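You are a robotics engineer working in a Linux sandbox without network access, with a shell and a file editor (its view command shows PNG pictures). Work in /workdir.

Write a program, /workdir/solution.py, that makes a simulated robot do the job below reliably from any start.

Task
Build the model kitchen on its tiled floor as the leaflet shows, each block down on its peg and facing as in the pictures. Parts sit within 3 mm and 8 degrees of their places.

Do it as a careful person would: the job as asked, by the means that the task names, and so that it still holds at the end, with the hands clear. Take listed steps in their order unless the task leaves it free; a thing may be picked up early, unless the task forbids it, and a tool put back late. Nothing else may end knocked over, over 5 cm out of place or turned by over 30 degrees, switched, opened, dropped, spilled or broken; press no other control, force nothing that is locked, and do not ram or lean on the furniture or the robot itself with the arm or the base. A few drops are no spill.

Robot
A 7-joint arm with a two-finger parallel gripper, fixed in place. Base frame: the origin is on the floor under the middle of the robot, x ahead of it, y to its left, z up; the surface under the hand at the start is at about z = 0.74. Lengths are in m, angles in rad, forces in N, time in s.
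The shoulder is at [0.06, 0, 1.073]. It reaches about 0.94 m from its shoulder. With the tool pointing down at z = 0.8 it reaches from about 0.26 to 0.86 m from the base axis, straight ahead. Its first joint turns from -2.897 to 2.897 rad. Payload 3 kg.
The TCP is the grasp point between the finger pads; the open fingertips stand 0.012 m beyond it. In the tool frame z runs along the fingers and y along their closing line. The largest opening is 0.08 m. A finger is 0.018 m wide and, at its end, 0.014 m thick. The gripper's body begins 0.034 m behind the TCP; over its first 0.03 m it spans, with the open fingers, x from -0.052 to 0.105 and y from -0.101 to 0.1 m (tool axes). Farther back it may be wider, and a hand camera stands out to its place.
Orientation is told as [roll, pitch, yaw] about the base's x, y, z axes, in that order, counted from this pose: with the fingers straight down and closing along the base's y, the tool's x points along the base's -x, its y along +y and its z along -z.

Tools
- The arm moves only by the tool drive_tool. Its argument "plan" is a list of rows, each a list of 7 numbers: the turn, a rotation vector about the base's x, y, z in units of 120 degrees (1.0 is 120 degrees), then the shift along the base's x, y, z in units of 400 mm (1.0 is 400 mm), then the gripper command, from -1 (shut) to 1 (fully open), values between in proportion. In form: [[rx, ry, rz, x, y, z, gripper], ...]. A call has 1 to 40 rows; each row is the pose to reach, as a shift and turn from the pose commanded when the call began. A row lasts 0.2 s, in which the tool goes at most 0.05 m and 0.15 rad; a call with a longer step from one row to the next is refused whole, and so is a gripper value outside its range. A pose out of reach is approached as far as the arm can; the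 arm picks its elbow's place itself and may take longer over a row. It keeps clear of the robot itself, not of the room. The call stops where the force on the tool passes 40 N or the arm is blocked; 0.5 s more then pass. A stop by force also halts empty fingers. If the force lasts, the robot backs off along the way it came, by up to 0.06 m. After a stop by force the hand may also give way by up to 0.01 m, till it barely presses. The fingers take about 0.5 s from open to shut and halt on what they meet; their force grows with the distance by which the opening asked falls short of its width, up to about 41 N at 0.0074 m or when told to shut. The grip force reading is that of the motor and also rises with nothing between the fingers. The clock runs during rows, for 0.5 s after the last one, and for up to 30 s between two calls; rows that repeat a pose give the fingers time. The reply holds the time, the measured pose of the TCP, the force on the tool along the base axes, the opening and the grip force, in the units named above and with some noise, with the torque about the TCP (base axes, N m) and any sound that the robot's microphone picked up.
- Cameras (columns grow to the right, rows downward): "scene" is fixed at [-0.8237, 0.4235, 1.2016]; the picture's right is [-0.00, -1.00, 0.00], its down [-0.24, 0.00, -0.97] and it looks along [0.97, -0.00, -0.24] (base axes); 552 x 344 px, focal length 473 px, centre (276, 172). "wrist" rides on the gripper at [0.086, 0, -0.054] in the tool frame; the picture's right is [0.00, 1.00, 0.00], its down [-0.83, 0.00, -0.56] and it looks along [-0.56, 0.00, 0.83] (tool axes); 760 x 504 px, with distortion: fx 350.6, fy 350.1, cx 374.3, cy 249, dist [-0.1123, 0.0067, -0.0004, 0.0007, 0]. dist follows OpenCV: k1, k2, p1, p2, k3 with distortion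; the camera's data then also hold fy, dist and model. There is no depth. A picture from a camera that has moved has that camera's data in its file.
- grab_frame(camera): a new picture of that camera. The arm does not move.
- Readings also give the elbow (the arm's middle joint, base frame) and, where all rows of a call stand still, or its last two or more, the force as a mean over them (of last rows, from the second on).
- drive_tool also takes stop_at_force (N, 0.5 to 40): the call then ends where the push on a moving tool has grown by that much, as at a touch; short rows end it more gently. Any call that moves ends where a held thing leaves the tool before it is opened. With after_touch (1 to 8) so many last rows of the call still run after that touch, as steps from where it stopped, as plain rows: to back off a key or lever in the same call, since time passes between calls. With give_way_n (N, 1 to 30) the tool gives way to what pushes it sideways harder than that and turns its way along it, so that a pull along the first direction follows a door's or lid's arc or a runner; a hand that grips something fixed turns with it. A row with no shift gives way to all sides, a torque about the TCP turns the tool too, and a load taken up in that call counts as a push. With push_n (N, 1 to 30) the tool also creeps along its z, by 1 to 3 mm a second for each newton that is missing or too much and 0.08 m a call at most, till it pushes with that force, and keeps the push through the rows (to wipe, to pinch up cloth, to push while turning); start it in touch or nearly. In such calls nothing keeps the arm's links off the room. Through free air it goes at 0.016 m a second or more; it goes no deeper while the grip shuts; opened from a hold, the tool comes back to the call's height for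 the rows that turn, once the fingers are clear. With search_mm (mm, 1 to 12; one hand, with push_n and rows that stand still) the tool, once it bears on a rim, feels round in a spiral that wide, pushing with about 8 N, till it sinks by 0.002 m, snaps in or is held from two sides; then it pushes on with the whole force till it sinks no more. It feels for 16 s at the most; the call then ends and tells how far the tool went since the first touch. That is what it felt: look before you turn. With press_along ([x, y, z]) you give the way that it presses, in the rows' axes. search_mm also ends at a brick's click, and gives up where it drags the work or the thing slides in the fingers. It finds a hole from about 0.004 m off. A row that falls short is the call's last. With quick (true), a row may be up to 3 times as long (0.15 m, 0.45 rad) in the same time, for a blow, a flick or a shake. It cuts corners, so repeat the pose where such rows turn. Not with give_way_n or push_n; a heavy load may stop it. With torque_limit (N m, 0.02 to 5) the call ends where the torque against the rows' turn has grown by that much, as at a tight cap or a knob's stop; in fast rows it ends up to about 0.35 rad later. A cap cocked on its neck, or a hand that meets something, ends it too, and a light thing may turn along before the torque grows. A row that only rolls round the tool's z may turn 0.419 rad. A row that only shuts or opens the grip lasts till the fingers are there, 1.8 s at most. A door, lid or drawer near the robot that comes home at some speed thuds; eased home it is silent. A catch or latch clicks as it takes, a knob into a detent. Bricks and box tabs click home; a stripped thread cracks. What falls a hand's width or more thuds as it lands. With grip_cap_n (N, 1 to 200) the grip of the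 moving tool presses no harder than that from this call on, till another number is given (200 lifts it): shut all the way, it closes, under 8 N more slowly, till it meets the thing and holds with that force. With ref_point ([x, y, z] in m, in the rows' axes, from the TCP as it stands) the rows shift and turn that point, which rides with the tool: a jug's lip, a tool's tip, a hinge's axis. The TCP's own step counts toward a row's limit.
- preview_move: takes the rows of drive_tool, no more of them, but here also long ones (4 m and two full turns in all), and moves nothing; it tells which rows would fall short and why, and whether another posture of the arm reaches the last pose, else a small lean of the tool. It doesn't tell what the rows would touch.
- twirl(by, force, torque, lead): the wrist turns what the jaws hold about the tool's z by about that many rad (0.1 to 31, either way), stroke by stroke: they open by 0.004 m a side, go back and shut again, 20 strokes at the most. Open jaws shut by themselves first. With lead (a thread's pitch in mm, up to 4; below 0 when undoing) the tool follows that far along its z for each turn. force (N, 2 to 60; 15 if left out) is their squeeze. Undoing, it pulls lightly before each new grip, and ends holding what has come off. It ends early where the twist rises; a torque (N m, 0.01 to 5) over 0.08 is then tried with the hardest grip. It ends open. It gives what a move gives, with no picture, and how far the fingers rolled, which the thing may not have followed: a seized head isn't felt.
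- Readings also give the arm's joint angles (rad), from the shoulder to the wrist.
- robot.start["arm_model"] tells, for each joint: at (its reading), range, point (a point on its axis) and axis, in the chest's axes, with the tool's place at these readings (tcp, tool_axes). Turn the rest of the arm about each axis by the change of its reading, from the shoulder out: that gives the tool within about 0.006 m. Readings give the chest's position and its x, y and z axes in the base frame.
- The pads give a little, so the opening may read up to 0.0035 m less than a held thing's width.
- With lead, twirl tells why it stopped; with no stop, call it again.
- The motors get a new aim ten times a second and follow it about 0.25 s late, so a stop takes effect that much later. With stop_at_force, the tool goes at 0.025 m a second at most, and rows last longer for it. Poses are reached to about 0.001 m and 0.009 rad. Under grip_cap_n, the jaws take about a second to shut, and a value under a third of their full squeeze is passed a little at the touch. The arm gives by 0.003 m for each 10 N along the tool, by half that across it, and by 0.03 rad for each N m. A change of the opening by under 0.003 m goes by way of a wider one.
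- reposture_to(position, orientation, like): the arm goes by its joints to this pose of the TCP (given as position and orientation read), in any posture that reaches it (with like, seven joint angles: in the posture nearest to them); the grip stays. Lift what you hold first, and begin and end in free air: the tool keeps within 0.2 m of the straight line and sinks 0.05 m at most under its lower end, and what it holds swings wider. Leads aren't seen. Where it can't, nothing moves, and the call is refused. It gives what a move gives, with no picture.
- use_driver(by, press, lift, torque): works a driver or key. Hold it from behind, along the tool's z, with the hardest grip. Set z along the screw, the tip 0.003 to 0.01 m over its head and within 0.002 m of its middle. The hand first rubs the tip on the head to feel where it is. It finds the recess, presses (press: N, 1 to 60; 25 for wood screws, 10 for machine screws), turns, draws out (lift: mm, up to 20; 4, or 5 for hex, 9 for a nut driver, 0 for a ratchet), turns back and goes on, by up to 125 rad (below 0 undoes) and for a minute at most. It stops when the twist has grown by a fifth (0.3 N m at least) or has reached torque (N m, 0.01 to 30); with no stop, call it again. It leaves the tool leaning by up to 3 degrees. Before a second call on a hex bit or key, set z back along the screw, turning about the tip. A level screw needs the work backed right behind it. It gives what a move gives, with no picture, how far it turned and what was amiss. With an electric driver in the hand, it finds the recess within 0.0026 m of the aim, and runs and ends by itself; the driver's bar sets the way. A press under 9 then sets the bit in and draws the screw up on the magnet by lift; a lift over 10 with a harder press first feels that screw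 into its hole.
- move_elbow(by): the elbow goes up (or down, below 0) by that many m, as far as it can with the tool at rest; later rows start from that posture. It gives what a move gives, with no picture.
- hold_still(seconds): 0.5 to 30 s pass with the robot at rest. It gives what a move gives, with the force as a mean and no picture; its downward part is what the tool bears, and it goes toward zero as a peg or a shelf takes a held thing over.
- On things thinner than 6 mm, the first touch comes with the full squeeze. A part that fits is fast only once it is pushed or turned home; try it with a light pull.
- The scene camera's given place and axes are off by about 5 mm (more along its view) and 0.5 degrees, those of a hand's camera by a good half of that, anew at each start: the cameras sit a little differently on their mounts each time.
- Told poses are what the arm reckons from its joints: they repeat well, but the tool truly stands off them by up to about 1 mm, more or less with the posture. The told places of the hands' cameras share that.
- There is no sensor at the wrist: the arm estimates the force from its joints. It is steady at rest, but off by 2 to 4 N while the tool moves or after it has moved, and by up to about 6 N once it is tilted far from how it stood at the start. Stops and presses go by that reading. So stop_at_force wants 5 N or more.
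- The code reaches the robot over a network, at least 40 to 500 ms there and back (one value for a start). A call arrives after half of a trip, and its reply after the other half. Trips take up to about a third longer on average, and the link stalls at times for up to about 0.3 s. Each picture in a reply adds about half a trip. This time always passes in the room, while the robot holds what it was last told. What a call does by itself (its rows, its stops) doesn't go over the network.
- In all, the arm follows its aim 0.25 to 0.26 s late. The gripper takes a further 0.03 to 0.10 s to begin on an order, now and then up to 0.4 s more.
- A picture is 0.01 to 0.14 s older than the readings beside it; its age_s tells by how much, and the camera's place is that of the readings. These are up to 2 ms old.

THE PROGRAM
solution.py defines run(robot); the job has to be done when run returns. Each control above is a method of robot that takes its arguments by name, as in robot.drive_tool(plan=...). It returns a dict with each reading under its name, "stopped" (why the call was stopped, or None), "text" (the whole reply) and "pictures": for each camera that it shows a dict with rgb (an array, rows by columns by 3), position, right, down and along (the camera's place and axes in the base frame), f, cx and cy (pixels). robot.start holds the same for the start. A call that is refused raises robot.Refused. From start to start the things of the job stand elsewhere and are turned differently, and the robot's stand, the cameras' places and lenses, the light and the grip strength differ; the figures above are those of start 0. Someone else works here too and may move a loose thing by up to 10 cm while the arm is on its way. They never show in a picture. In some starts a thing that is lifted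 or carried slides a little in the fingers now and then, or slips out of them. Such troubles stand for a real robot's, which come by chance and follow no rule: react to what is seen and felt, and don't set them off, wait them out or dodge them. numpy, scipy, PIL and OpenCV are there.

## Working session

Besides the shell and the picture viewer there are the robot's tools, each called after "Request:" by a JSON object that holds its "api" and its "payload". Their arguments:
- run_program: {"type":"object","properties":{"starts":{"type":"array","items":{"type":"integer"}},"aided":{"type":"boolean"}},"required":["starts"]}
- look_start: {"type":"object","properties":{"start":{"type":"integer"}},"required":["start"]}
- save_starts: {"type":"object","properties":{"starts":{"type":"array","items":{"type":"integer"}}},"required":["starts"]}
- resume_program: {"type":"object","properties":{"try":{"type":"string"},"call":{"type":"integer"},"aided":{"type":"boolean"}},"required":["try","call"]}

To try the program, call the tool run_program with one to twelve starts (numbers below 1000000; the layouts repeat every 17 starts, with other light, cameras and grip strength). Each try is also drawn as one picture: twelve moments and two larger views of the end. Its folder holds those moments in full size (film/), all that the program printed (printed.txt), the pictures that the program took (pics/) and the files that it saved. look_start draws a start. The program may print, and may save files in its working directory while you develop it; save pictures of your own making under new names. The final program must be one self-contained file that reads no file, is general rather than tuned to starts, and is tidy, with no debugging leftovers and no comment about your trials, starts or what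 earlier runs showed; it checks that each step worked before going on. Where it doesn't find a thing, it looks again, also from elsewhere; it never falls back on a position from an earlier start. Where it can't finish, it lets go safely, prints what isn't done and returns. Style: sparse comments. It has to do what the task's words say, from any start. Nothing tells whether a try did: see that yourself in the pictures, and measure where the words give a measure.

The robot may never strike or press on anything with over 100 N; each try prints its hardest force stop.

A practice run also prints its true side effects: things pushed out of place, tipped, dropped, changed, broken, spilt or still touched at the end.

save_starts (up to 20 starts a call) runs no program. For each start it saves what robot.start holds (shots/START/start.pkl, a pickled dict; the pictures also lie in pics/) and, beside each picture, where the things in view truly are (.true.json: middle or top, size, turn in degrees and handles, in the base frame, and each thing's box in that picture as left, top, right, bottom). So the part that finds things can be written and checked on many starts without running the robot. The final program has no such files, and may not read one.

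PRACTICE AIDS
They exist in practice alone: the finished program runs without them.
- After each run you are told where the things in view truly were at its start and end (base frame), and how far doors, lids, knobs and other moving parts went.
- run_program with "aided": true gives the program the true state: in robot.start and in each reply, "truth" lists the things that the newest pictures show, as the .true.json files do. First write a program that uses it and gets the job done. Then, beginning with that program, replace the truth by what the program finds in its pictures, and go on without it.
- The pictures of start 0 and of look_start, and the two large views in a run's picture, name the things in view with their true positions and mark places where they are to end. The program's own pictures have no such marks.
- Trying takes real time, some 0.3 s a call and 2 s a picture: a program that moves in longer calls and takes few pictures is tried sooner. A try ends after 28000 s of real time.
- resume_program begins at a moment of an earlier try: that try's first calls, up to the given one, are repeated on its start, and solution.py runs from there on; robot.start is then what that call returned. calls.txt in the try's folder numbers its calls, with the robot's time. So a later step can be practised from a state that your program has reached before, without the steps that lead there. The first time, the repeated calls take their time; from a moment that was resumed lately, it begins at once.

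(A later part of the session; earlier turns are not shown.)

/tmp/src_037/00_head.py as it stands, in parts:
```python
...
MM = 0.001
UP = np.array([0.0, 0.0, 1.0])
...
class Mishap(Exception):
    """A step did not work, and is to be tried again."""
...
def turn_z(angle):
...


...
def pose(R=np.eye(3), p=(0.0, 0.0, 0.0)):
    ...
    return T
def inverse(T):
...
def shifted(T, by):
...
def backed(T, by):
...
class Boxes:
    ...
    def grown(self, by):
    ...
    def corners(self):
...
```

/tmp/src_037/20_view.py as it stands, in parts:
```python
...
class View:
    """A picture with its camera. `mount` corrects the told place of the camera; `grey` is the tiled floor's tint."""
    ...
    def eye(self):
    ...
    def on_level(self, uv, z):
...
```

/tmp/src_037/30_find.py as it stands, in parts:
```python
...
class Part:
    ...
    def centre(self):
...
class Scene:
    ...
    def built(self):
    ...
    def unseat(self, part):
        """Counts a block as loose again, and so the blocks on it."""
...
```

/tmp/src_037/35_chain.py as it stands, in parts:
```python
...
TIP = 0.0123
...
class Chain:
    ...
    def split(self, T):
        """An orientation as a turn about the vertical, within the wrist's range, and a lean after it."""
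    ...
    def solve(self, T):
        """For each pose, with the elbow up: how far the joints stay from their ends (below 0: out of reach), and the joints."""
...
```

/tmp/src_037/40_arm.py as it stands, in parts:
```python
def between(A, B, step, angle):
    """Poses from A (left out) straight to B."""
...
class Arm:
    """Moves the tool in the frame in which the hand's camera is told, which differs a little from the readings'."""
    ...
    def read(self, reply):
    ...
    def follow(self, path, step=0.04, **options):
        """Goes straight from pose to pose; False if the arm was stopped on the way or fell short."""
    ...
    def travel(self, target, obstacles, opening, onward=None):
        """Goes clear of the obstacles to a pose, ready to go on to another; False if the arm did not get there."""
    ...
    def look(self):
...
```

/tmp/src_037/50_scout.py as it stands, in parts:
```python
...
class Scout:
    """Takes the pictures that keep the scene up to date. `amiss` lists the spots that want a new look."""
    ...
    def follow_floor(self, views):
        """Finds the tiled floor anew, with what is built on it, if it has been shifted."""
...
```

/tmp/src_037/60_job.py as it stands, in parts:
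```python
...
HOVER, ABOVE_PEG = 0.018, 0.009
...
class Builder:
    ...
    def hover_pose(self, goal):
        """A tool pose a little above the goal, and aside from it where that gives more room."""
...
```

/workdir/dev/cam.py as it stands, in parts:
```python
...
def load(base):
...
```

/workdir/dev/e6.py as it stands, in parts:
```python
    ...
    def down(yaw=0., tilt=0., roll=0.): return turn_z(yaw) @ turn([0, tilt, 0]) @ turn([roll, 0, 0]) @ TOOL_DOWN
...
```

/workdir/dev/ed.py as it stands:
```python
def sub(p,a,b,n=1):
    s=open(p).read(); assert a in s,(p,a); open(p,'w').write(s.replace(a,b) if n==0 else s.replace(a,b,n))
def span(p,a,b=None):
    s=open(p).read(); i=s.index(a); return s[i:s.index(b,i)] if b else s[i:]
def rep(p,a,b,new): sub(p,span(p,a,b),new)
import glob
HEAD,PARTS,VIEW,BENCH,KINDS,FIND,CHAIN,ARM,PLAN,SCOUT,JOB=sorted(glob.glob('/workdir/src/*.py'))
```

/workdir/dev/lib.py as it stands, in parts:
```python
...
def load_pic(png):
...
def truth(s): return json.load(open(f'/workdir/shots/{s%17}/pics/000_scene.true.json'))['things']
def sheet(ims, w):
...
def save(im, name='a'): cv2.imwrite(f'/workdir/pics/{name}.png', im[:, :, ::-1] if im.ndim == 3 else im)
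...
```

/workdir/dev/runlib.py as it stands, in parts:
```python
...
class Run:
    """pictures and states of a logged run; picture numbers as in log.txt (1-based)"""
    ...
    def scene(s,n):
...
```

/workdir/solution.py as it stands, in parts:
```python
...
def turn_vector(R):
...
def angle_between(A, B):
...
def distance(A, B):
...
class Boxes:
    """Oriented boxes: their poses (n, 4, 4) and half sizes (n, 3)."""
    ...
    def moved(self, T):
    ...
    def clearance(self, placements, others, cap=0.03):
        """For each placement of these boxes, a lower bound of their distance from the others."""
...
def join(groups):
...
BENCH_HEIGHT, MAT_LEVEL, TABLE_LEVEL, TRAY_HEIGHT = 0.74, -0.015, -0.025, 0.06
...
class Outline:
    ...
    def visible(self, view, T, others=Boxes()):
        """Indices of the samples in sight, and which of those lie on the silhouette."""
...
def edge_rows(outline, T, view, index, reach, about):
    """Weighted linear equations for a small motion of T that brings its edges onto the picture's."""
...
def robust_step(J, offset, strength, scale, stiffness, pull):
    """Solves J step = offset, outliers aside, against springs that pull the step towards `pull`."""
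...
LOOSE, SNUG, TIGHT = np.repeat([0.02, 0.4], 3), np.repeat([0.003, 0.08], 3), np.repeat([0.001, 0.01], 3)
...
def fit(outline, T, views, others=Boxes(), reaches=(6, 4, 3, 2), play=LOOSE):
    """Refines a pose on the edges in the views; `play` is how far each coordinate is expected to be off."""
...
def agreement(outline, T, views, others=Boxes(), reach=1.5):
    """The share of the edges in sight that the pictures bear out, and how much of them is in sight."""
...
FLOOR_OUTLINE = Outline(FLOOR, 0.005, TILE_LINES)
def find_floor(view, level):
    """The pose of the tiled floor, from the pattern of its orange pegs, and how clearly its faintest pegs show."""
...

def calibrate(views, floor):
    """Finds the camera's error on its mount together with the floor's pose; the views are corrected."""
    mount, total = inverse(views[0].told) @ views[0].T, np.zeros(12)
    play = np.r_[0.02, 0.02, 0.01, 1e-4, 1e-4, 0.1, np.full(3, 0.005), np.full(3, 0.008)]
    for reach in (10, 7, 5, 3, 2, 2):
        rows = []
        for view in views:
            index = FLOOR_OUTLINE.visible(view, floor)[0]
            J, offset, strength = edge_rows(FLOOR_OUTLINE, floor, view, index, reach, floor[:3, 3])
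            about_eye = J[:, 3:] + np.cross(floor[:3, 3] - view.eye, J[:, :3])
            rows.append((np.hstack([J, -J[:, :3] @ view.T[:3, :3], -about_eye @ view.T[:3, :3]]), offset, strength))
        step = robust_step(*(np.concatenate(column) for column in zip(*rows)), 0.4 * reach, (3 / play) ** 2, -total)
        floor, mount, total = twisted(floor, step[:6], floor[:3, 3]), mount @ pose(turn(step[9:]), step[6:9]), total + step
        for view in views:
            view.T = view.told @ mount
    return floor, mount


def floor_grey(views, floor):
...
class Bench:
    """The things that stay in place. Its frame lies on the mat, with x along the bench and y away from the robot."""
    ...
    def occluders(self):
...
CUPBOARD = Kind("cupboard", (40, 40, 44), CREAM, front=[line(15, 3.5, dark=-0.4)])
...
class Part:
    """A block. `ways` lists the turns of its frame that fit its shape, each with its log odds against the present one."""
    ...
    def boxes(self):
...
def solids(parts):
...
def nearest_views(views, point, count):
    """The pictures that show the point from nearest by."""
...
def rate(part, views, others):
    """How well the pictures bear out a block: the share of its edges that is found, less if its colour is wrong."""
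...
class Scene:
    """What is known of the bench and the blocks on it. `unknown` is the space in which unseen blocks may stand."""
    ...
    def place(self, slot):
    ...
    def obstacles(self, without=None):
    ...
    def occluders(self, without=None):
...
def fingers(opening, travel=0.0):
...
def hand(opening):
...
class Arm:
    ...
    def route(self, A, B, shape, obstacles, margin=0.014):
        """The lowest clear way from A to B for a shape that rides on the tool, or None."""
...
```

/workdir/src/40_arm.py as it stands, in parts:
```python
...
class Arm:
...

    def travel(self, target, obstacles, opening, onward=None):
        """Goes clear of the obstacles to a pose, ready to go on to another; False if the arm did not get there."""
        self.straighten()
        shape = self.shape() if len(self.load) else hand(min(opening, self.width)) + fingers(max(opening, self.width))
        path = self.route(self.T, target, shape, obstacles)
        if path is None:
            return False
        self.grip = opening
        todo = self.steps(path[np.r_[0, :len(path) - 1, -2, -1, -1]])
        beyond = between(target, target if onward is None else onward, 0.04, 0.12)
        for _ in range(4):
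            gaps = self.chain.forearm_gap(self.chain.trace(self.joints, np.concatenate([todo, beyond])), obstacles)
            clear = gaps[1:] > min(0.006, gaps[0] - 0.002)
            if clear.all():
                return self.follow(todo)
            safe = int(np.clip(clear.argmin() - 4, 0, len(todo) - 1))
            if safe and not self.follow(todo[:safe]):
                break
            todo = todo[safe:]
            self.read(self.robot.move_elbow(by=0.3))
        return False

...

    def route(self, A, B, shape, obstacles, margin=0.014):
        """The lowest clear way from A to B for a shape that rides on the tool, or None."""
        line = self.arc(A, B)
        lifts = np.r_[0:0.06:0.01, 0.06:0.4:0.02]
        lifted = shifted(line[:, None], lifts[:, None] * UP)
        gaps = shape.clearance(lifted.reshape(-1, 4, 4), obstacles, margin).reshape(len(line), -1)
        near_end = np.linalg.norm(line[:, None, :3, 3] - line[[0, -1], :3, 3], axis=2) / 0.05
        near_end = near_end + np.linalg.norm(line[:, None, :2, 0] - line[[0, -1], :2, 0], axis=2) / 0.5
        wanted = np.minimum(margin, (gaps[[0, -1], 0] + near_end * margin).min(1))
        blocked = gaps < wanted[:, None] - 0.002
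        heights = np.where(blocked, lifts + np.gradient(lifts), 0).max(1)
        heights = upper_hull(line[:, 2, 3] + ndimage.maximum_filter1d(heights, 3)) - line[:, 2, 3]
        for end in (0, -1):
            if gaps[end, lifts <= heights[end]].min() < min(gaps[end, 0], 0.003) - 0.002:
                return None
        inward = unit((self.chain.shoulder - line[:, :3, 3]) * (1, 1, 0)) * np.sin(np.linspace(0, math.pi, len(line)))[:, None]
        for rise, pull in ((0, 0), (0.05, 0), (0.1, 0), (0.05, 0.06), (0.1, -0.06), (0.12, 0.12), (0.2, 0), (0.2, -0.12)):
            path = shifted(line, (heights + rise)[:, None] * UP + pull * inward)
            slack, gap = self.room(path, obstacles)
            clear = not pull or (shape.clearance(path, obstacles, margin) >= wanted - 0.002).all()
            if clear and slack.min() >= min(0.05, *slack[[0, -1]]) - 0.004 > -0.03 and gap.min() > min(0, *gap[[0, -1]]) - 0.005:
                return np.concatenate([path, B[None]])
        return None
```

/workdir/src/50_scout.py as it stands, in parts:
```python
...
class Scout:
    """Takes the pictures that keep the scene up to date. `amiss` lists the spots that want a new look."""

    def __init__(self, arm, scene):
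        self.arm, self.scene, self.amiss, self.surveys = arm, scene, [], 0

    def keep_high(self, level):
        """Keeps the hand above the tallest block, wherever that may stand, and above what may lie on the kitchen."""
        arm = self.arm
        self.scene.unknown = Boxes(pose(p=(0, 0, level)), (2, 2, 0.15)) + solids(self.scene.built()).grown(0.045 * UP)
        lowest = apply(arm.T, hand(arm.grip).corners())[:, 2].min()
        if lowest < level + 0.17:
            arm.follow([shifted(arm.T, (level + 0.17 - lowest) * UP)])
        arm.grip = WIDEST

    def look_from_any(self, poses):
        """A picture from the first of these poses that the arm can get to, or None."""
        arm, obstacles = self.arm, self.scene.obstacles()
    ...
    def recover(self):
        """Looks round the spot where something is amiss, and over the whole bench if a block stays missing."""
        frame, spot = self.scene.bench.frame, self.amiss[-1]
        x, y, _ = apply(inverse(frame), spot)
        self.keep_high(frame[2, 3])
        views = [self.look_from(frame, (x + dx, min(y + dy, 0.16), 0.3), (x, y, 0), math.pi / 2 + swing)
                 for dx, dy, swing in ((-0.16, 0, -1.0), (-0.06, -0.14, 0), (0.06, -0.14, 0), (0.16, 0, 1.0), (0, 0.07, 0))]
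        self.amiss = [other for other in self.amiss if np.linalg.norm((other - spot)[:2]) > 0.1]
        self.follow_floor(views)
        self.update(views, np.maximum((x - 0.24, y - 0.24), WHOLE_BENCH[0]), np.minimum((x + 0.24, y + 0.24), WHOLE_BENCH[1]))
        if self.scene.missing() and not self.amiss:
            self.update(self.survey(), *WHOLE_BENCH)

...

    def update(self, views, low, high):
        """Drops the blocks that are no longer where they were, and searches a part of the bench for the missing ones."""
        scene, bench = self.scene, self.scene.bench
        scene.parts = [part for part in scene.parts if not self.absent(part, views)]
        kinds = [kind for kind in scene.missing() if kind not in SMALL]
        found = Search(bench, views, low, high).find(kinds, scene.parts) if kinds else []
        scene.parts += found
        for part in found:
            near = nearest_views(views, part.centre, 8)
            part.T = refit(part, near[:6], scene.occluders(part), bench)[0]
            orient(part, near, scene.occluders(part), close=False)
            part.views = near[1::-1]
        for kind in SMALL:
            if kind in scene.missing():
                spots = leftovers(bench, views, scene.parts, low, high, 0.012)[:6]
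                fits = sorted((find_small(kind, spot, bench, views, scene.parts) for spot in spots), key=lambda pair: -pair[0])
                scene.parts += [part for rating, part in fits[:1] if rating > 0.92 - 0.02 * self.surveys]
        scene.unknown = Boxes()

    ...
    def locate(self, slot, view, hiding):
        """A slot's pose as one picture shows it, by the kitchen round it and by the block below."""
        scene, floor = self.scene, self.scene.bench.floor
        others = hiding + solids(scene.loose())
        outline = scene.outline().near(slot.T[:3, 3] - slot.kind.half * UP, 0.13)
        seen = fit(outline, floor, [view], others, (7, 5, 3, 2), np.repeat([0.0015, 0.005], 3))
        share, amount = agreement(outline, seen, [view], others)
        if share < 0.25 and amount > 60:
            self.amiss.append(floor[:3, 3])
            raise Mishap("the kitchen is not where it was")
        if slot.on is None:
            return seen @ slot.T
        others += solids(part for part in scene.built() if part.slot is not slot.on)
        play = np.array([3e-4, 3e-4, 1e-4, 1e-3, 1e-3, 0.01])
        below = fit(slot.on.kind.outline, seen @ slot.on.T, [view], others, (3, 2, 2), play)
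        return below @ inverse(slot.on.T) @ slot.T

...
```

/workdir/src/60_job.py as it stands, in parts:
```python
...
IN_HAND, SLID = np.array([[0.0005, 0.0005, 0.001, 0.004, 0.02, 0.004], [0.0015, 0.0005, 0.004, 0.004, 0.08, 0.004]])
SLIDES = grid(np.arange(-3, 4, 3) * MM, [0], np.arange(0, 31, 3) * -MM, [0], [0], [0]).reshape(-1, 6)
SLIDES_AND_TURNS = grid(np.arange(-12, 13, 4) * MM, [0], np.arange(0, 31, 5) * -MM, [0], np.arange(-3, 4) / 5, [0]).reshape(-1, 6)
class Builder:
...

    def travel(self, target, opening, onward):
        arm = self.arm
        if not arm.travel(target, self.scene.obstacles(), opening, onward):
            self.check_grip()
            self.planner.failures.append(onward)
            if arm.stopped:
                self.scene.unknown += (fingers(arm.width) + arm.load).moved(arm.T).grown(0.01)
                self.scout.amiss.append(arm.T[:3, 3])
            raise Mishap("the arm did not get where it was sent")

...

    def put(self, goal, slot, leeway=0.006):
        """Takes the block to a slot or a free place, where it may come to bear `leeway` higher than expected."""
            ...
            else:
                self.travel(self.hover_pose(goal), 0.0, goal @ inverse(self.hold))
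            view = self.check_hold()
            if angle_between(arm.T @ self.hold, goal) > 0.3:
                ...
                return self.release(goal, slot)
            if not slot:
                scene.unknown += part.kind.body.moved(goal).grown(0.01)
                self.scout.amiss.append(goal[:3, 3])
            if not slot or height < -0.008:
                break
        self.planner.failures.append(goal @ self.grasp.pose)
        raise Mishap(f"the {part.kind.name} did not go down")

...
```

View /workdir/pics/b.png

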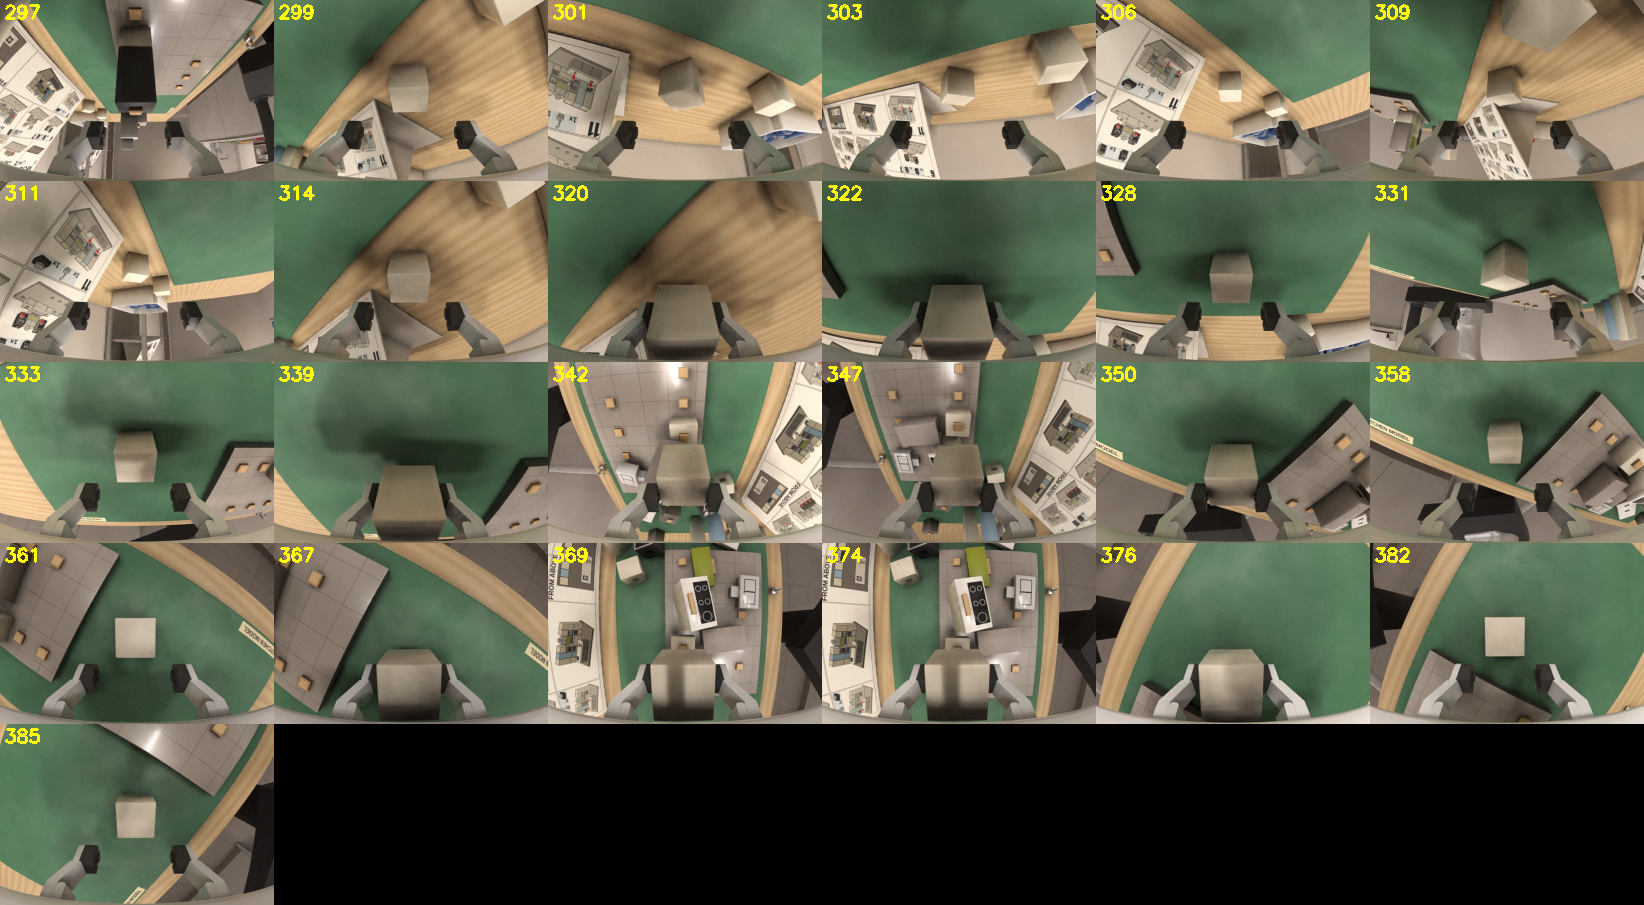

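```bash
cd /workdir && cat > /tmp/c2.py <<'EOF'
import sys; sys.argv=sys.argv[:1]
exec(open('dev/replay.py').read())
run='037_start114'
calls=[int(l.split()[0]) for l in open(f'/workdir/runs/{run}/calls.txt') if 'grab_frame' in l]
files=dict(zip(calls,sorted(glob.glob(f'/workdir/runs/{run}/pics/*wrist.png'),key=lambda f:int(os.path.basename(f).split('_')[0]))[1:]))
class R: start=pickle.load(open("/workdir/shots/12/start.pkl",'rb'))
arm=Arm(R); F=pose(turn_z(math.radians(-45)),(0.366,0.338,0.765))
ims=[]
for n in (297,299,301,303,306,309,311,314,320,322,328,331,333,339,342):
    v=View(load_pic(files[n])); T=v.told@inverse(arm.camera); L=inverse(F)@T
    s,q=arm.chain.solve(T[None])
    print(n,'tcp',np.round(L[:3,3]*1000),'z',np.round(L[:3,2],2),'x',np.round(L[:3,0],2),'q',np.round(q[0],2),np.round(s,2))
    if n in (309,311,331,333): ims.append(v.rgb)
save(cv2.resize(sheet(ims,2),None,fx=.8,fy=.8),'b')
print(json.load(open(files[331][:-4]+'.json')).keys())
EOF
python3 /tmp/c2.py; cat src/35_chain.py; ls runs/037_start114/film
```

```text
297 tcp [106.  63. 136.] z [-0.52  0.01 -0.86] x [ 0.86 -0.01 -0.52] q [ 0.46  0.28  0.03  2.18  0.64  0.96 -2.3 ] [0.77]
299 tcp [-277.  250.   66.] z [ 0.09  0.1  -0.99] x [-0.7  -0.7  -0.13] q [ 1.23  0.96 -0.02  1.22 -0.14  0.91  1.29] [0.56]
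301 tcp [-265.  237.   65.] z [-0.13  0.31 -0.94] x [ 0.36 -0.87 -0.34] q [ 1.18  0.8  -0.    1.63 -0.01  0.36  0.01] [0.36]
303 tcp [-298.  193.   76.] z [ 0.19  0.46 -0.87] x [-0.33 -0.8  -0.5 ] q [ 1.39  0.73 -0.13  1.69 -0.72  0.49  1.52] [0.37]
306 tcp [-207.  189.  117.] z [-0.24  0.24 -0.94] x [ 0.67 -0.66 -0.34] q [ 1.07  0.54  0.06  1.92  0.31  0.39 -0.73] [0.37]
309 tcp [-335.  229.   77.] z [ 0.46  0.19 -0.87] x [-0.8  -0.33 -0.49] q [ 1.42  1.13 -0.07  0.89 -0.46  1.27  1.95] [0.13]
311 tcp [-169.  212.   99.] z [-0.46  0.19 -0.87] x [ 0.8  -0.33 -0.49] q [ 0.93  0.62  0.11  1.81  0.76  0.52 -1.59] [0.38]
314 tcp [-272.  255.   54.] z [-0.  0. -1.] x [-0.68 -0.73 -0.  ] q [1.18 1.03 0.   1.11 0.   1.   1.14] [0.45]
320 tcp [-272.  256.   19.] z [-0.   -0.01 -1.  ] x [-0.68 -0.73  0.01] q [1.18 1.11 0.   1.06 0.   0.98 1.14] [0.4]
322 tcp [-270.   91.   21.] z [-0.    0.01 -1.  ] x [-0.   -1.   -0.01] q [ 1.28  0.65 -0.    1.93 -0.01  0.55  0.5 ] [0.55]
328 tcp [-271.   90.   64.] z [-0.    0.01 -1.  ] x [-0.   -1.   -0.01] q [ 1.28  0.56 -0.    1.96 -0.01  0.62  0.5 ] [0.62]
331 tcp [-293.  114.   69.] z [ 0.35 -0.35 -0.87] x [-0.62  0.61 -0.49] q [ 1.34  0.94 -0.01  1.19 -0.11  1.51 -3.36] [0.29]
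333 tcp [-271.   90.   64.] z [ 0. -0. -1.] x [ 0.01  1.   -0.  ] q [ 1.28  0.56 -0.    1.95 -0.    0.64 -2.64] [0.64]
339 tcp [-271.   90.   29.] z [-0.01 -0.01 -1.  ] x [ 0.01  1.   -0.01] q [ 1.28  0.63  0.    1.93  0.01  0.58 -2.64] [0.58]
342 tcp [-39.  62. 139.] z [ 0.01 -0.   -1.  ] x [-1.    0.   -0.01] q [ 0.91  0.18 -0.    2.32 -0.02  0.64  1.71] [0.37]
dict_keys(['position', 'right', 'down', 'along', 'f', 'cx', 'cy', 'fy', 'dist', 'model', 'age_s'])


# ---------------------------------------------------------------- the arm

TOOL_DOWN = np.diag([-1.0, 1.0, -1.0])
WIDEST = 0.08
TIP = 0.0123
BODY = Boxes.spanning([(-23, 23, -101, 101, -62, -34), (-32, 32, -104, 104, -108, -62), (-52, -23, -17, 17, -81, -43),
                       (30, 75, -6, 6, -97, -68), (73, 110, -14, 14, -83, -46), (-45, 45, -86, 104, -146, -108),
                       (-48, 48, -48, 48, -290, -146)])
# Balls round the forearm: back from the wrist, along the wrist's axis, and their radius.
FOREARM = MM * np.array([(0, 0, 60), (0, 80, 58), (35, 83, 56), (70, 85, 55), (140, 60, 60), (200, 20, 70), (300, 0, 80)])


def fingers(opening, travel=0.0):
    w = opening / 2 / MM
    return Boxes.spanning([(-x, x, s * (w + a), s * (w + b + travel / MM), z0, z1) for s in (-1, 1) for x, a, b, z0, z1 in
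                           ((9, 0, 14.5, -6, TIP / MM), (10, 4, 21, -14, -5), (11, 9, 27, -34, -14))])


def hand(opening):
    return BODY + fingers(opening)


def reading_pose(reply):
    return pose(Rotation.from_euler("xyz", reply["orientation"]).as_matrix() @ TOOL_DOWN, reply["position"])


class Chain:
    """The arm's kinematics, for many poses at once."""

    def __init__(self, start):
        model, chest = start["arm_model"], pose(np.transpose(start["chest axes"]), start["chest position"])
        self.at, self.range = np.array(model["at"]), np.array(model["range"])
        self.range[3, 0] = 0.66
        self.points, self.axes = apply(chest, model["point"]), np.array(model["axis"]) @ chest[:3, :3].T
        self.tool = chest @ pose(np.transpose(model["tool_axes"]), model["tcp"])
        self.shoulder = self.points[1]

    def forward(self, q):
        R, p, points, axes = np.eye(3), np.zeros((len(q), 3)), [], []
        for point, axis, angle in zip(self.points, self.axes, (q - self.at).T):
            points.append(p + R @ point)
            axes.append(np.broadcast_to(R @ axis, p.shape))
            K = np.cross(np.eye(3), axis)
            R = R @ (np.eye(3) + np.sin(angle)[:, None, None] * K + (1 - np.cos(angle))[:, None, None] * (K @ K))
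            p = points[-1] - R @ point
        return pose(R, p) @ self.tool, np.stack(points, 1), np.stack(axes, 1)

    def bearing(self, T):
        offset = T[..., :3, 3] - self.shoulder
        return np.arctan2(offset[..., 1], offset[..., 0])

    def split(self, T):
        """An orientation as a turn about the vertical, within the wrist's range, and a lean after it."""
        z = T[..., :3, 2]
        lean = unit(np.cross(-UP, z)) * np.arccos(np.clip(-z[..., 2:], -1, 1))
        upright = turn(-lean) @ T[..., :3, :3] @ TOOL_DOWN
        middle = self.bearing(T) - self.range[6].mean()
        return middle + wrap(np.arctan2(upright[..., 1, 0], upright[..., 0, 0]) - middle), lean

    def step(self, q, T, ease=1.0, pull=0.0, damping=5e-5):
        """The joints after the least move towards the poses, and how far off they were."""
        now, points, axes = self.forward(q)
        error = np.hstack([T[:, :3, 3] - now[:, :3, 3], 0.3 * turn_vector(T[:, :3, :3] @ np.swapaxes(now[:, :3, :3], 1, 2))])
        J = np.concatenate([np.cross(axes, now[:, None, :3, 3] - points), 0.3 * axes], 2)
        ease, pull = np.ones(7) * ease, -q * pull
        gram = np.swapaxes(J, 1, 2) @ (J * ease[:, None]) + damping * np.eye(6)
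        rest = error - (pull[:, None] @ J)[:, 0]
        move = pull + ease * (J @ np.linalg.solve(gram, rest[..., None]))[..., 0]
        return q + np.clip(move, -0.4, 0.4), np.linalg.norm(error, axis=1)

    def solve(self, T):
        """For each pose, with the elbow up: how far the joints stay from their ends (below 0: out of reach), and the joints."""
        q = np.tile([0.0, 0.55, 0.0, 1.7, 0.0, 0.9, 0.0], (len(T), 1))
        q[:, 0] = self.bearing(T)
        q[:, 6] = q[:, 0] - self.split(T)[0]
        ease, pull = np.array([(1, 1, 0.25, 1, 0.6, 1, 1), (0, 0, 0.5, 0, 0.2, 0, 0)])
        for i in range(16):
            q, error = self.step(q, T, ease, pull * (i < 12), 2e-3 if i < 4 else 5e-5)
            q[:, 3] = np.maximum(q[:, 3], 0.55)
        # Where the tool comes into line with the forearm the wrist turns over, unless it goes straight through.
        wrist = np.maximum(q[:, 5] * np.cos(q[:, 4]), np.where((np.abs(q[:, 4]) < 0.6) & (q[:, 5] > -0.3), 0.045, -1))
        slack = np.minimum(np.minimum(q - self.range[:, 0], self.range[:, 1] - q).min(1), wrist)
        return np.where(error < 0.002, slack, -1.0), q

    def trace(self, joints, poses):
        """The joints at the start and at each pose of a way, along which the arm lets its elbow drift."""
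        found = [joints[None]]
        for T in poses[:, None]:
            found.append(self.step(self.step(found[-1], T)[0], T)[0])
        return np.concatenate(found)

    def forearm(self, q):
        """The middles of the balls round the forearm: (balls, n, 3)."""
        _, points, axes = self.forward(q)
        return np.array([points[:, 5] - back * axes[:, 4] + aside * axes[:, 5] for back, aside, _ in FOREARM])

    def forearm_gap(self, q, obstacles):
        gap = np.ones(len(q))
        for spots, radius in zip(self.forearm(q), FOREARM[:, 2]):
            beyond = np.linalg.norm(np.maximum(np.abs(obstacles.local(spots)) - obstacles.halves[:, None], 0), axis=2)
            gap = np.minimum(gap, beyond.min(0, initial=1) - radius)
        return gap
00_0s.png
01_61s.png
02_144s.png
03_252s.png
04_430s.png
05_660s.png
06_913s.png
07_1202s.png
08_1480s.png
09_1825s.png
10_2255s.png
11_2747s.png
```

View /workdir/pics/b.png

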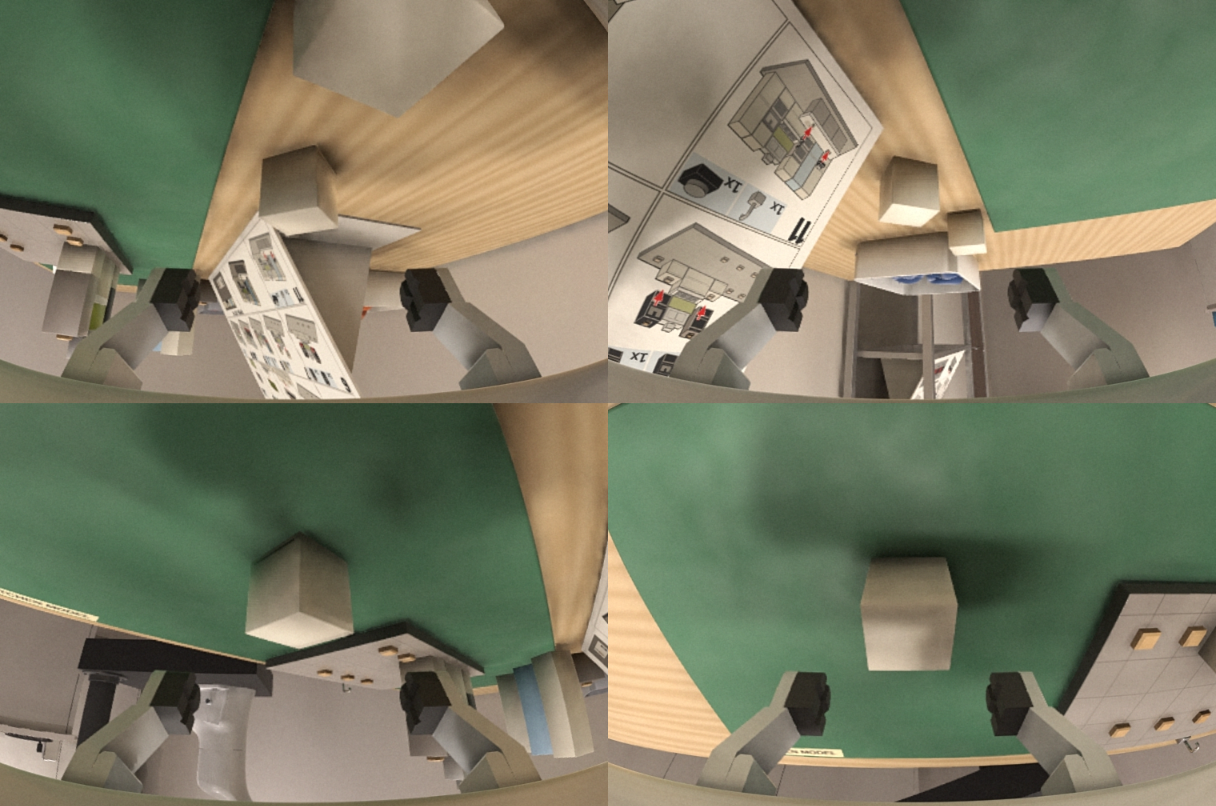

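```bash
cd /workdir && cat > /tmp/e4.py <<'EOF'
exec(open('dev/ed.py').read())
sub(BENCH,'''    play = np.r_[0.02, 0.02, 0.01, 1e-4, 1e-4, 0.1, np.full(3, 0.005), np.full(3, 0.008)]
    for reach in (10, 7, 5, 3, 2, 2):
        rows = []
        for view in views:
            index = FLOOR_OUTLINE.visible(view, floor)[0]
            J, offset, strength = edge_rows(FLOOR_OUTLINE, floor, view, index, reach, floor[:3, 3])
''','''    play = np.r_[0.02, 0.02, 0.01, 1e-4, 1e-4, 0.1, np.full(3, 0.005), np.full(3, 0.008)]
    apparent = [apparent_floor(view, floor) for view in views]
    for reach in (10, 7, 5, 3, 2, 2):
        rows = []
        for view, T in zip(views, [floor] * len(views) if total.any() else apparent):
            index = FLOOR_OUTLINE.visible(view, T)[0]
            J, offset, strength = edge_rows(FLOOR_OUTLINE, T, view, index, reach, floor[:3, 3])
            offset = offset + J @ np.r_[T[:3, 3] - floor[:3, 3], turn_vector(T[:3, :3] @ floor[:3, :3].T)]
''')
sub(BENCH,'''def calibrate(views, floor):''','''def apparent_floor(view, floor):
    """Where one picture by itself shows the floor, which is roughly known."""
    T = find_floor(view, floor[2, 3])[0]
    near = distance(T, floor) < 0.04 and angle_between(T, floor) < 0.1
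    return fit(FLOOR_OUTLINE, T if near else floor, [view], reaches=(10, 7, 5, 3, 2), play=np.repeat([0.005, 0.01], 3))


def calibrate(views, floor):''')
sub(BENCH,'''        step = robust_step(*(np.concatenate(column) for column in zip(*rows)), 0.4 * reach, (3 / play) ** 2, -total)
''','''        spread = 0.4 * reach if total.any() else 20.0
        step = robust_step(*(np.concatenate(column) for column in zip(*rows)), spread, (3 / play) ** 2, -total)
''')
EOF
python3 /tmp/e4.py; cat > dev/calib.py <<'EOF'
exec(open('dev/lib.py').read())
old={}; exec(open('/workdir/runs/037_start118/solution.py').read(),old)
runs=sorted(glob.glob('runs/037_*')+glob.glob('runs/034_*')+glob.glob('runs/033_*')+glob.glob('runs/024_*'),reverse=True)[int(sys.argv[1])::int(sys.argv[2])]
for r in runs:
    s=int(r.split('start')[1]); files=sorted(glob.glob(r+'/pics/*wrist.png'),key=lambda f:int(os.path.basename(f).split('_')[0]))
    P=[load_pic(f) for f in files[1:9]]; t=[x for x in truth(s) if 'floor' in x.get('name','')][0]
    for k in range(4):
        f0,c=find_floor(View(P[k]),BENCH_HEIGHT-TABLE_LEVEL)
        if c>.08: break
    out=[]
    for cal in (old['calibrate'],calibrate):
        V=[View(p) for p in P[k+1:k+5]]; f,m=cal(V,f0)
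        out.append(f"err {np.round((f[:2,3]-t['middle'][:2])*1000,1)} z {f[2,3]*1000:.1f} agr {agreement(FLOOR_OUTLINE,f,V)[0]:.2f}")
    print(r[5:],' | '.join(out),'mount',np.round(m[:3,3]*1000,1),flush=True)
EOF
(python3 dev/calib.py 0 1 > /tmp/cal0 2>&1 &)
cat > /tmp/c3.py <<'EOF'
import sys; sys.argv=sys.argv[:1]
exec(open('dev/replay.py').read())
run='037_start114'
calls=[int(l.split()[0]) for l in open(f'/workdir/runs/{run}/calls.txt') if 'grab_frame' in l]
allf=sorted(glob.glob(f'/workdir/runs/{run}/pics/*wrist.png'),key=lambda f:int(os.path.basename(f).split('_')[0]))
files=dict(zip(calls,allf[1:]))
class R: start=pickle.load(open("/workdir/shots/12/start.pkl",'rb'))
arm=Arm(R)
V=[View(load_pic(f)) for f in allf[2:6]]; floor,mount=calibrate(V,find_floor(View(load_pic(allf[1])),.765)[0]); grey=floor_grey(V,floor)
for v in V: v.grey=grey
view=lambda n,w=.08: View(load_pic(files[n]),mount,fingers(w).moved(inverse(arm.camera)),grey)
sc=Scene(); sc.bench=Bench(V,floor,arm.chain.shoulder)
for slot in sc.slots[:8]:
    p=Part(slot.kind,sc.place(slot)); p.slot=slot; sc.parts.append(p)
EOF
cat > /tmp/c4.py <<'EOF'
exec(open('/tmp/c3.py').read())
tools={}
for n in (339,342,347):
    v=view(n,.04); T=tools[n]=v.told@inverse(arm.camera); best=[]
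    for dz in np.arange(-.006,.032,.003):
        H=pose(np.diag([1.,-1,-1]),(0,0,dz)); G=fit(CUPBOARD.plain,T@H,[v],Boxes(),(8,5,3,2),SNUG)
        best.append((agreement(CUPBOARD.plain,G,[v])[0],inverse(T)@G))
    s,H=max(best,key=lambda p:p[0]); print(n,round(s,2),np.round(H[:3,3]*1000,1),np.round(angle_between(H,pose(np.diag([1.,-1,-1]))),2)); tools[n,'h']=H
load=CUPBOARD.boxes.moved(tools[339,'h']); obs=sc.obstacles()
path=arm.route(tools[339],tools[342],hand(.04)+load,obs); slid=CUPBOARD.boxes.moved(tools[342,'h'])
for T in path[::2]:
    print(np.round((inverse(floor)@T)[:3,3]*1000),*[round(1000*float(sh.clearance(T[None],solids(sc.parts))[0])) for sh in (hand(.04),load,slid)],end=' | ')
print()
W=[view(n) for n in (438,440,442,444,446)]
for p in sc.parts:
    o,others=p.kind.outline,sc.occluders(p); vs=nearest_views(W,p.centre,3)
    sh,am=agreement(o,fit(o,p.T,vs,others,(5,3,2),1.5*TIGHT),vs,others)
    print(p.kind.name,round(sh,2),round(am/o.size/len(vs),2),round(float(rate(p,W,others)),2))
EOF
python3 /tmp/c4.py; cat /tmp/cal0
```

```text
339 0.79 [ 0.3  0.  -4.5] 0.02
342 0.85 [-0.3  0.4 28.5] 0.04
347 0.75 [-0.4  0.4 28.5] 0.04
[-270.   88.   28.] 30 30 30 | [-259.   87.   35.] 30 30 30 | [-248.   86.   41.] 30 30 30 | [-237.   84.   48.] 30 30 30 | [-226.   83.   55.] 30 30 30 | [-215.   82.   61.] 30 30 30 | [-204.   81.   68.] 30 30 30 | [-193.   79.   75.] 26 30 30 | [-182.   78.   81.] 25 30 30 | [-171.   77.   88.] 30 30 30 | [-160.   75.   95.] 30 30 30 | [-149.   74.  101.] 30 30 30 | [-138.   73.  108.] 29 30 30 | [-127.   71.  115.] 17 30 30 | [-116.   70.  121.] 24 30 30 | [-105.   69.  127.] 12 24 24 | [-94.  68. 132.] 15 12 10 | [-83.  66. 138.] 18 12 -2 | [-72.  65. 143.] 23 17 -11 | [-61.  64. 148.] 28 23 -9 | [-50.  62. 149.] 28 20 -11 | [-39.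  61. 149.] 21 10 -10 | 
wide drawer 0.53 0.24 0.44
low drawer 0.65 0.26 0.58
low drawer 0.37 0.24 0.36
hob 0.39 0.19 0.36
splashback 0.41 0.14 -0.04
hood 0.26 0.54 0.11
oven 0.29 0.46 0.15
coffee machine 0.27 0.5 0.07
Traceback (most recent call last):
  File "/workdir/dev/calib.py", line 13, in <module>
    out.append(f"err {np.round((f[:2,3]-t['middle'][:2])*1000,1)} z {f[2,3]*1000:.1f} agr {agreement(FLOOR_OUTLINE,f,V)[0]:.2f}")
                                        ~^^^^^^^^^^
KeyError: 'middle'
```

```bash
cd /workdir && python3 -c "
import json;t=json.load(open('shots/3/pics/000_scene.true.json'))['things'];print(t[0])"
cat > /tmp/e5.py <<'EOF'
exec(open('dev/ed.py').read())
sub(ARM,'''    def travel(self, target, obstacles, opening, onward=None):
        """Goes clear of the obstacles to a pose, ready to go on to another; False if the arm did not get there."""
''','''    def travel(self, target, obstacles, opening, onward=None, headroom=0.0):
        """Goes clear of the obstacles to a pose, ready to go on to another; False if the arm did not get there.

        As far as the reach allows, the way runs and ends higher by the headroom."""
''')
sub(ARM,"path = self.route(self.T, target, shape, obstacles)","path = self.route(self.T, target, shape, obstacles, headroom)")
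sub(ARM,"beyond = between(target, target if onward is None else onward, 0.04, 0.12)","beyond = between(path[-1], target if onward is None else onward, 0.04, 0.12)")
sub(ARM,"def route(self, A, B, shape, obstacles, margin=0.014):","def route(self, A, B, shape, obstacles, headroom=0.0, margin=0.014):")
sub(ARM,'''        for rise, pull in ((0, 0), (0.05, 0), (0.1, 0), (0.05, 0.06), (0.1, -0.06), (0.12, 0.12), (0.2, 0), (0.2, -0.12)):
            path = shifted(line, (heights + rise)[:, None] * UP + pull * inward)
''','''        detours = (0, 0), (0.05, 0), (0.1, 0), (0.05, 0.06), (0.1, -0.06), (0.12, 0.12), (0.2, 0), (0.2, -0.12)
        for (rise, pull), extra in itertools.product(detours, dict.fromkeys((headroom, 0.0))):
            path = shifted(line, (heights + max(rise, extra))[:, None] * UP + pull * inward)
''')
sub(ARM,"return np.concatenate([path, B[None]])","return np.concatenate([path, shifted(B, extra * UP)[None]])")
sub(JOB,'''    def travel(self, target, opening, onward):
        arm = self.arm
        if not arm.travel(target, self.scene.obstacles(), opening, onward):
''','''    def travel(self, target, opening, onward, headroom=0.0):
        arm = self.arm
        if not arm.travel(target, self.scene.obstacles(), opening, onward, headroom):
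''')
sub(JOB,'''    def put(self, goal, slot, leeway=0.006):''','''    def carry(self, goal):
        """Brings the block over its goal, so high that it meets nothing if it slides down in the fingers on the way."""
        arm, hover, body = self.arm, self.hover_pose(goal), self.held.kind.body.moved(self.hold)
        gripped = max(body.moved(T).corners()[:, 2].max() - backed(T, -TIP)[2, 3] for T in (arm.T, hover))
        self.travel(hover, 0.0, goal @ inverse(self.hold), np.clip(gripped - ABOVE_PEG, 0, 0.03))
        if distance(arm.T, hover) > 0.003 and not arm.follow([hover, hover], 0.004, stop_at_force=8):
            arm.follow([shifted(arm.T, ABOVE_PEG * UP)] * 2)

    def put(self, goal, slot, leeway=0.006):''')
sub(JOB,"self.travel(self.hover_pose(goal), 0.0, goal @ inverse(self.hold))\n            view","self.carry(goal)\n            view")
sub(JOB,"np.arange(0, 31, 3) * -MM, [0], [0], [0])","np.arange(0, 37, 3) * -MM, [0], [0], [0])")
sub(JOB,'''            if not slot:
                scene.unknown += part.kind.body.moved(goal).grown(0.01)
                self.scout.amiss.append(goal[:3, 3])
''','''            if not slot:
                scene.unknown += part.kind.body.moved(goal).grown(0.01)
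                self.scout.amiss.append(goal[:3, 3])
            elif height < -0.008:
                self.scout.doubt_kitchen()
''')
sub(SCOUT,'''    """Takes the pictures that keep the scene up to date. `amiss` lists the spots that want a new look."""

    def __init__(self, arm, scene):
        self.arm, self.scene, self.amiss, self.surveys = arm, scene, [], 0
''','''    """Takes the pictures that keep the scene up to date. `amiss` lists the spots that want a new look."""

    def __init__(self, arm, scene):
        self.arm, self.scene, self.amiss, self.surveys, self.doubtful = arm, scene, [], 0, False

    def doubt_kitchen(self):
        self.amiss.append(self.scene.bench.floor[:3, 3])
        self.doubtful = True
''')
sub(SCOUT,'''            self.amiss.append(floor[:3, 3])
            raise Mishap("the kitchen is not where it was")''','''            self.doubt_kitchen()
            raise Mishap("the kitchen is not where it was")''')
sub(SCOUT,'''        self.follow_floor(views)
        self.update(''','''        self.follow_floor(views)
        if self.doubtful and np.linalg.norm((spot - self.scene.bench.floor[:3, 3])[:2]) < 0.15:
            self.audit(views)
        self.update(''')
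sub(SCOUT,'''    def update(self, views, low, high):''','''    def audit(self, views):
        """Forgets the built blocks that the pictures don't show in their places, from the top down."""
        scene, self.doubtful = self.scene, False
        for part in sorted(scene.built(), key=lambda part: -part.centre[2]):
            others, near = scene.occluders(part), nearest_views(views, part.centre, 6)
            seen = Part(part.kind, fit(part.kind.plain, part.T, near, others, (5, 3, 2), TIGHT))
            in_sight = min(1.0, 1.5 * agreement(part.kind.plain, seen.T, near, others)[1] / len(part.kind.plain.points))
            if in_sight > 0.7 and rate(seen, near, others) < 0.4 * in_sight:
                scene.unseat(part)
                scene.parts.remove(part)

    def update(self, views, low, high):''')
EOF
python3 /tmp/e5.py
```

```text
{'name': 'model floor', 'centre': [0.402, 0.232, 0.76], 'size': [0.29, 0.19, 0.021], 'yaw': -45.0, 'tilt': 0, 'foot_top_z': [0.75, 0.771], 'box': [261, 158, 361, 221]}
```

```bash
cd /workdir && sed -i "s/t\['middle'\]/t['centre']/" dev/calib.py && (timeout 280 python3 dev/calib.py 0 1 > /tmp/cal0 2>&1 &) ; cat > /tmp/c5.py <<'EOF'
exec(open('/tmp/c3.py').read())
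W=[view(n) for n in (438,440,442,444,446)]
S=Scout(arm,sc); S.audit(W); print('kept',[p.kind.name for p in sc.built()])
S.audit(W); print('kept',[p.kind.name for p in sc.built()])
exec(open('dev/runlib.py').read())
for run in ('034_start69','034_start73','034_start75','034_start83','034_start84','034_start95','033_start70','033_start78'):
    R=Run(run); ns=sorted(R.states); last=-9; res=[]
    for n in ns[20:-5]:
        if n<last+5 or R.states[n]['held'] or not any(p[2] is not None for p in R.states[n]['parts']): continue
        W=[R.view(k) for k in range(n,n+5)] if R.view(n).eye[2]>1.02 else []
        if W and all(v.eye[2]>1.02 for v in W) and np.linalg.norm(np.mean([v.on_level(v.centre,.75)[0] for v in W],0)-R.bench.floor[:3,3])<.25:
            sc=R.scene(n); before=sc.built(); last=n
            low=[]
            for part in before:
                others, near = sc.occluders(part), nearest_views(W, part.centre, 6)
                seen = Part(part.kind, fit(part.kind.plain, part.T, near, others, (5, 3, 2), TIGHT))
                ins = min(1.0, 1.5 * agreement(part.kind.plain, seen.T, near, others)[1] / len(part.kind.plain.points))
                if ins>.7: low.append((round(float(rate(seen,near,others)/ins),2),part.kind.name[:4]))
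            res.append((n,len(before),sorted(low)[:2]))
    print(run,res,flush=True)
EOF
timeout 200 python3 /tmp/c5.py; cat /tmp/cal0
```

```text
kept ['low drawer']
kept ['low drawer']
034_start69 []
034_start73 [(106, 12, [(0.52, 'hob'), (0.7, 'low ')])]
034_start75 [(41, 1, [(0.83, 'wide')]), (49, 1, [(0.83, 'wide')])]
034_start83 [(87, 10, [(0.12, 'spla'), (0.13, 'low ')]), (99, 10, [(0.35, 'spla'), (0.5, 'hob')]), (135, 13, [(0.58, 'hob'), (0.72, 'wide')]), (140, 13, [(0.29, 'spla'), (0.56, 'hob')])]
034_start84 [(119, 13, [(0.34, 'hob'), (0.75, 'coff')])]
034_start95 [(83, 4, [(0.78, 'wide'), (0.81, 'hob')]), (89, 4, [(0.7, 'low '), (0.73, 'wide')]), (101, 4, [(0.68, 'wide'), (0.76, 'hob')]), (220, 17, [(0.28, 'spla'), (0.6, 'hob')])]
033_start70 [(51, 4, [(0.69, 'wide'), (0.79, 'hob')]), (124, 14, [(0.45, 'spla'), (0.71, 'hob')]), (143, 16, [(0.67, 'hob'), (0.73, 'oven')])]
033_start78 []
037_start118 err [  0.  -11.4] z 765.3 agr 0.32 | err [0.1 0.3] z 765.2 agr 0.59 mount [ 4.6 -0.5 -3.8]
037_start117 err [ 1.3 -0.1] z 764.6 agr 0.72 | err [ 1.3 -0.1] z 764.6 agr 0.72 mount [-2.9  3.3 -1.2]
037_start116 err [-1.4 -0.9] z 764.4 agr 0.62 | err [-1.4 -0.9] z 764.4 agr 0.62 mount [-1.4  3.5  0.7]
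037_start115 err [ 0.1 -0. ] z 765.0 agr 0.75 | err [ 0.1 -0. ] z 765.0 agr 0.75 mount [0.7 1.8 4.2]
037_start114 err [0.2 1.3] z 765.5 agr 0.72 | err [0.2 1.3] z 765.5 agr 0.72 mount [ 0.2  2.9 -3.2]
037_start111 err [0.3 0.1] z 764.5 agr 0.69 | err [0.3 0.1] z 764.5 agr 0.69 mount [2.8 0.8 1. ]
037_start110 err [-1.2 -0.6] z 764.7 agr 0.69 | err [-1.2 -0.6] z 764.7 agr 0.69 mount [ 0.2  3.3 -0.3]
037_start109 err [ 1.8 -1. ] z 766.2 agr 0.70 | err [ 1.8 -1. ] z 766.2 agr 0.70 mount [-1.7  3.   2. ]
037_start107 err [ 0.6 -0.7] z 764.5 agr 0.74 | err [ 0.6 -0.7] z 764.5 agr 0.74 mount [-0.5 -0.6 -0.7]
037_start106 err [-0.1 -0.6] z 764.6 agr 0.70 | err [-0.1 -0.6] z 764.6 agr 0.70 mount [-2.9  0.5 -0.7]
037_start103 err [-1.6 -0.5] z 765.2 agr 0.66 | err [-1.6 -0.5] z 765.2 agr 0.66 mount [ 0.9 -2.8 -1.7]
037_start102 err [ 0.9 -0.8] z 764.8 agr 0.74 | err [ 0.9 -0.8] z 764.8 agr 0.74 mount [3.5 0.7 2.2]
034_start99 err [-1.5 -1. ] z 764.1 agr 0.65 | err [-1.5 -1. ] z 764.1 agr 0.65 mount [0.4 0.4 0.1]
034_start96 err [-1.5 -0.9] z 764.7 agr 0.71 | err [-1.5 -0.9] z 764.7 agr 0.71 mount [0.4 2.7 1.1]
034_start95 err [-1.7 -0.1] z 764.5 agr 0.62 | err [-1.7 -0.1] z 764.5 agr 0.62 mount [-2.  -2.2 -0.8]
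034_start91 err [1. 1.] z 765.3 agr 0.66 | err [1. 1.] z 765.3 agr 0.66 mount [ 0.1  0.4 -2.2]
034_start89 err [ 0.2 -0.8] z 764.9 agr 0.73 | err [ 0.2 -0.8] z 764.9 agr 0.73 mount [-0.3  0.8 -3.9]
034_start88 err [ 0.3 -0.4] z 765.0 agr 0.73 | err [ 0.3 -0.4] z 765.0 agr 0.73 mount [-0.   2.9 -3. ]
034_start87 err [-0.9 -0.4] z 764.7 agr 0.74 | err [-0.9 -0.4] z 764.7 agr 0.74 mount [1.5 1.8 3.2]
034_start84 err [ 0.2 -0.4] z 765.9 agr 0.74 | err [ 0.2 -0.4] z 765.9 agr 0.74 mount [-2.   1.3  5. ]
034_start83 err [-0.8  0.5] z 765.1 agr 0.66 | err [-0.8  0.5] z 765.1 agr 0.66 mount [-1.6  2.2 -0.8]
034_start75 err [1.6 0.6] z 765.4 agr 0.71 | err [1.6 0.6] z 765.4 agr 0.71 mount [ 2.6 -1.2 -0.4]
```

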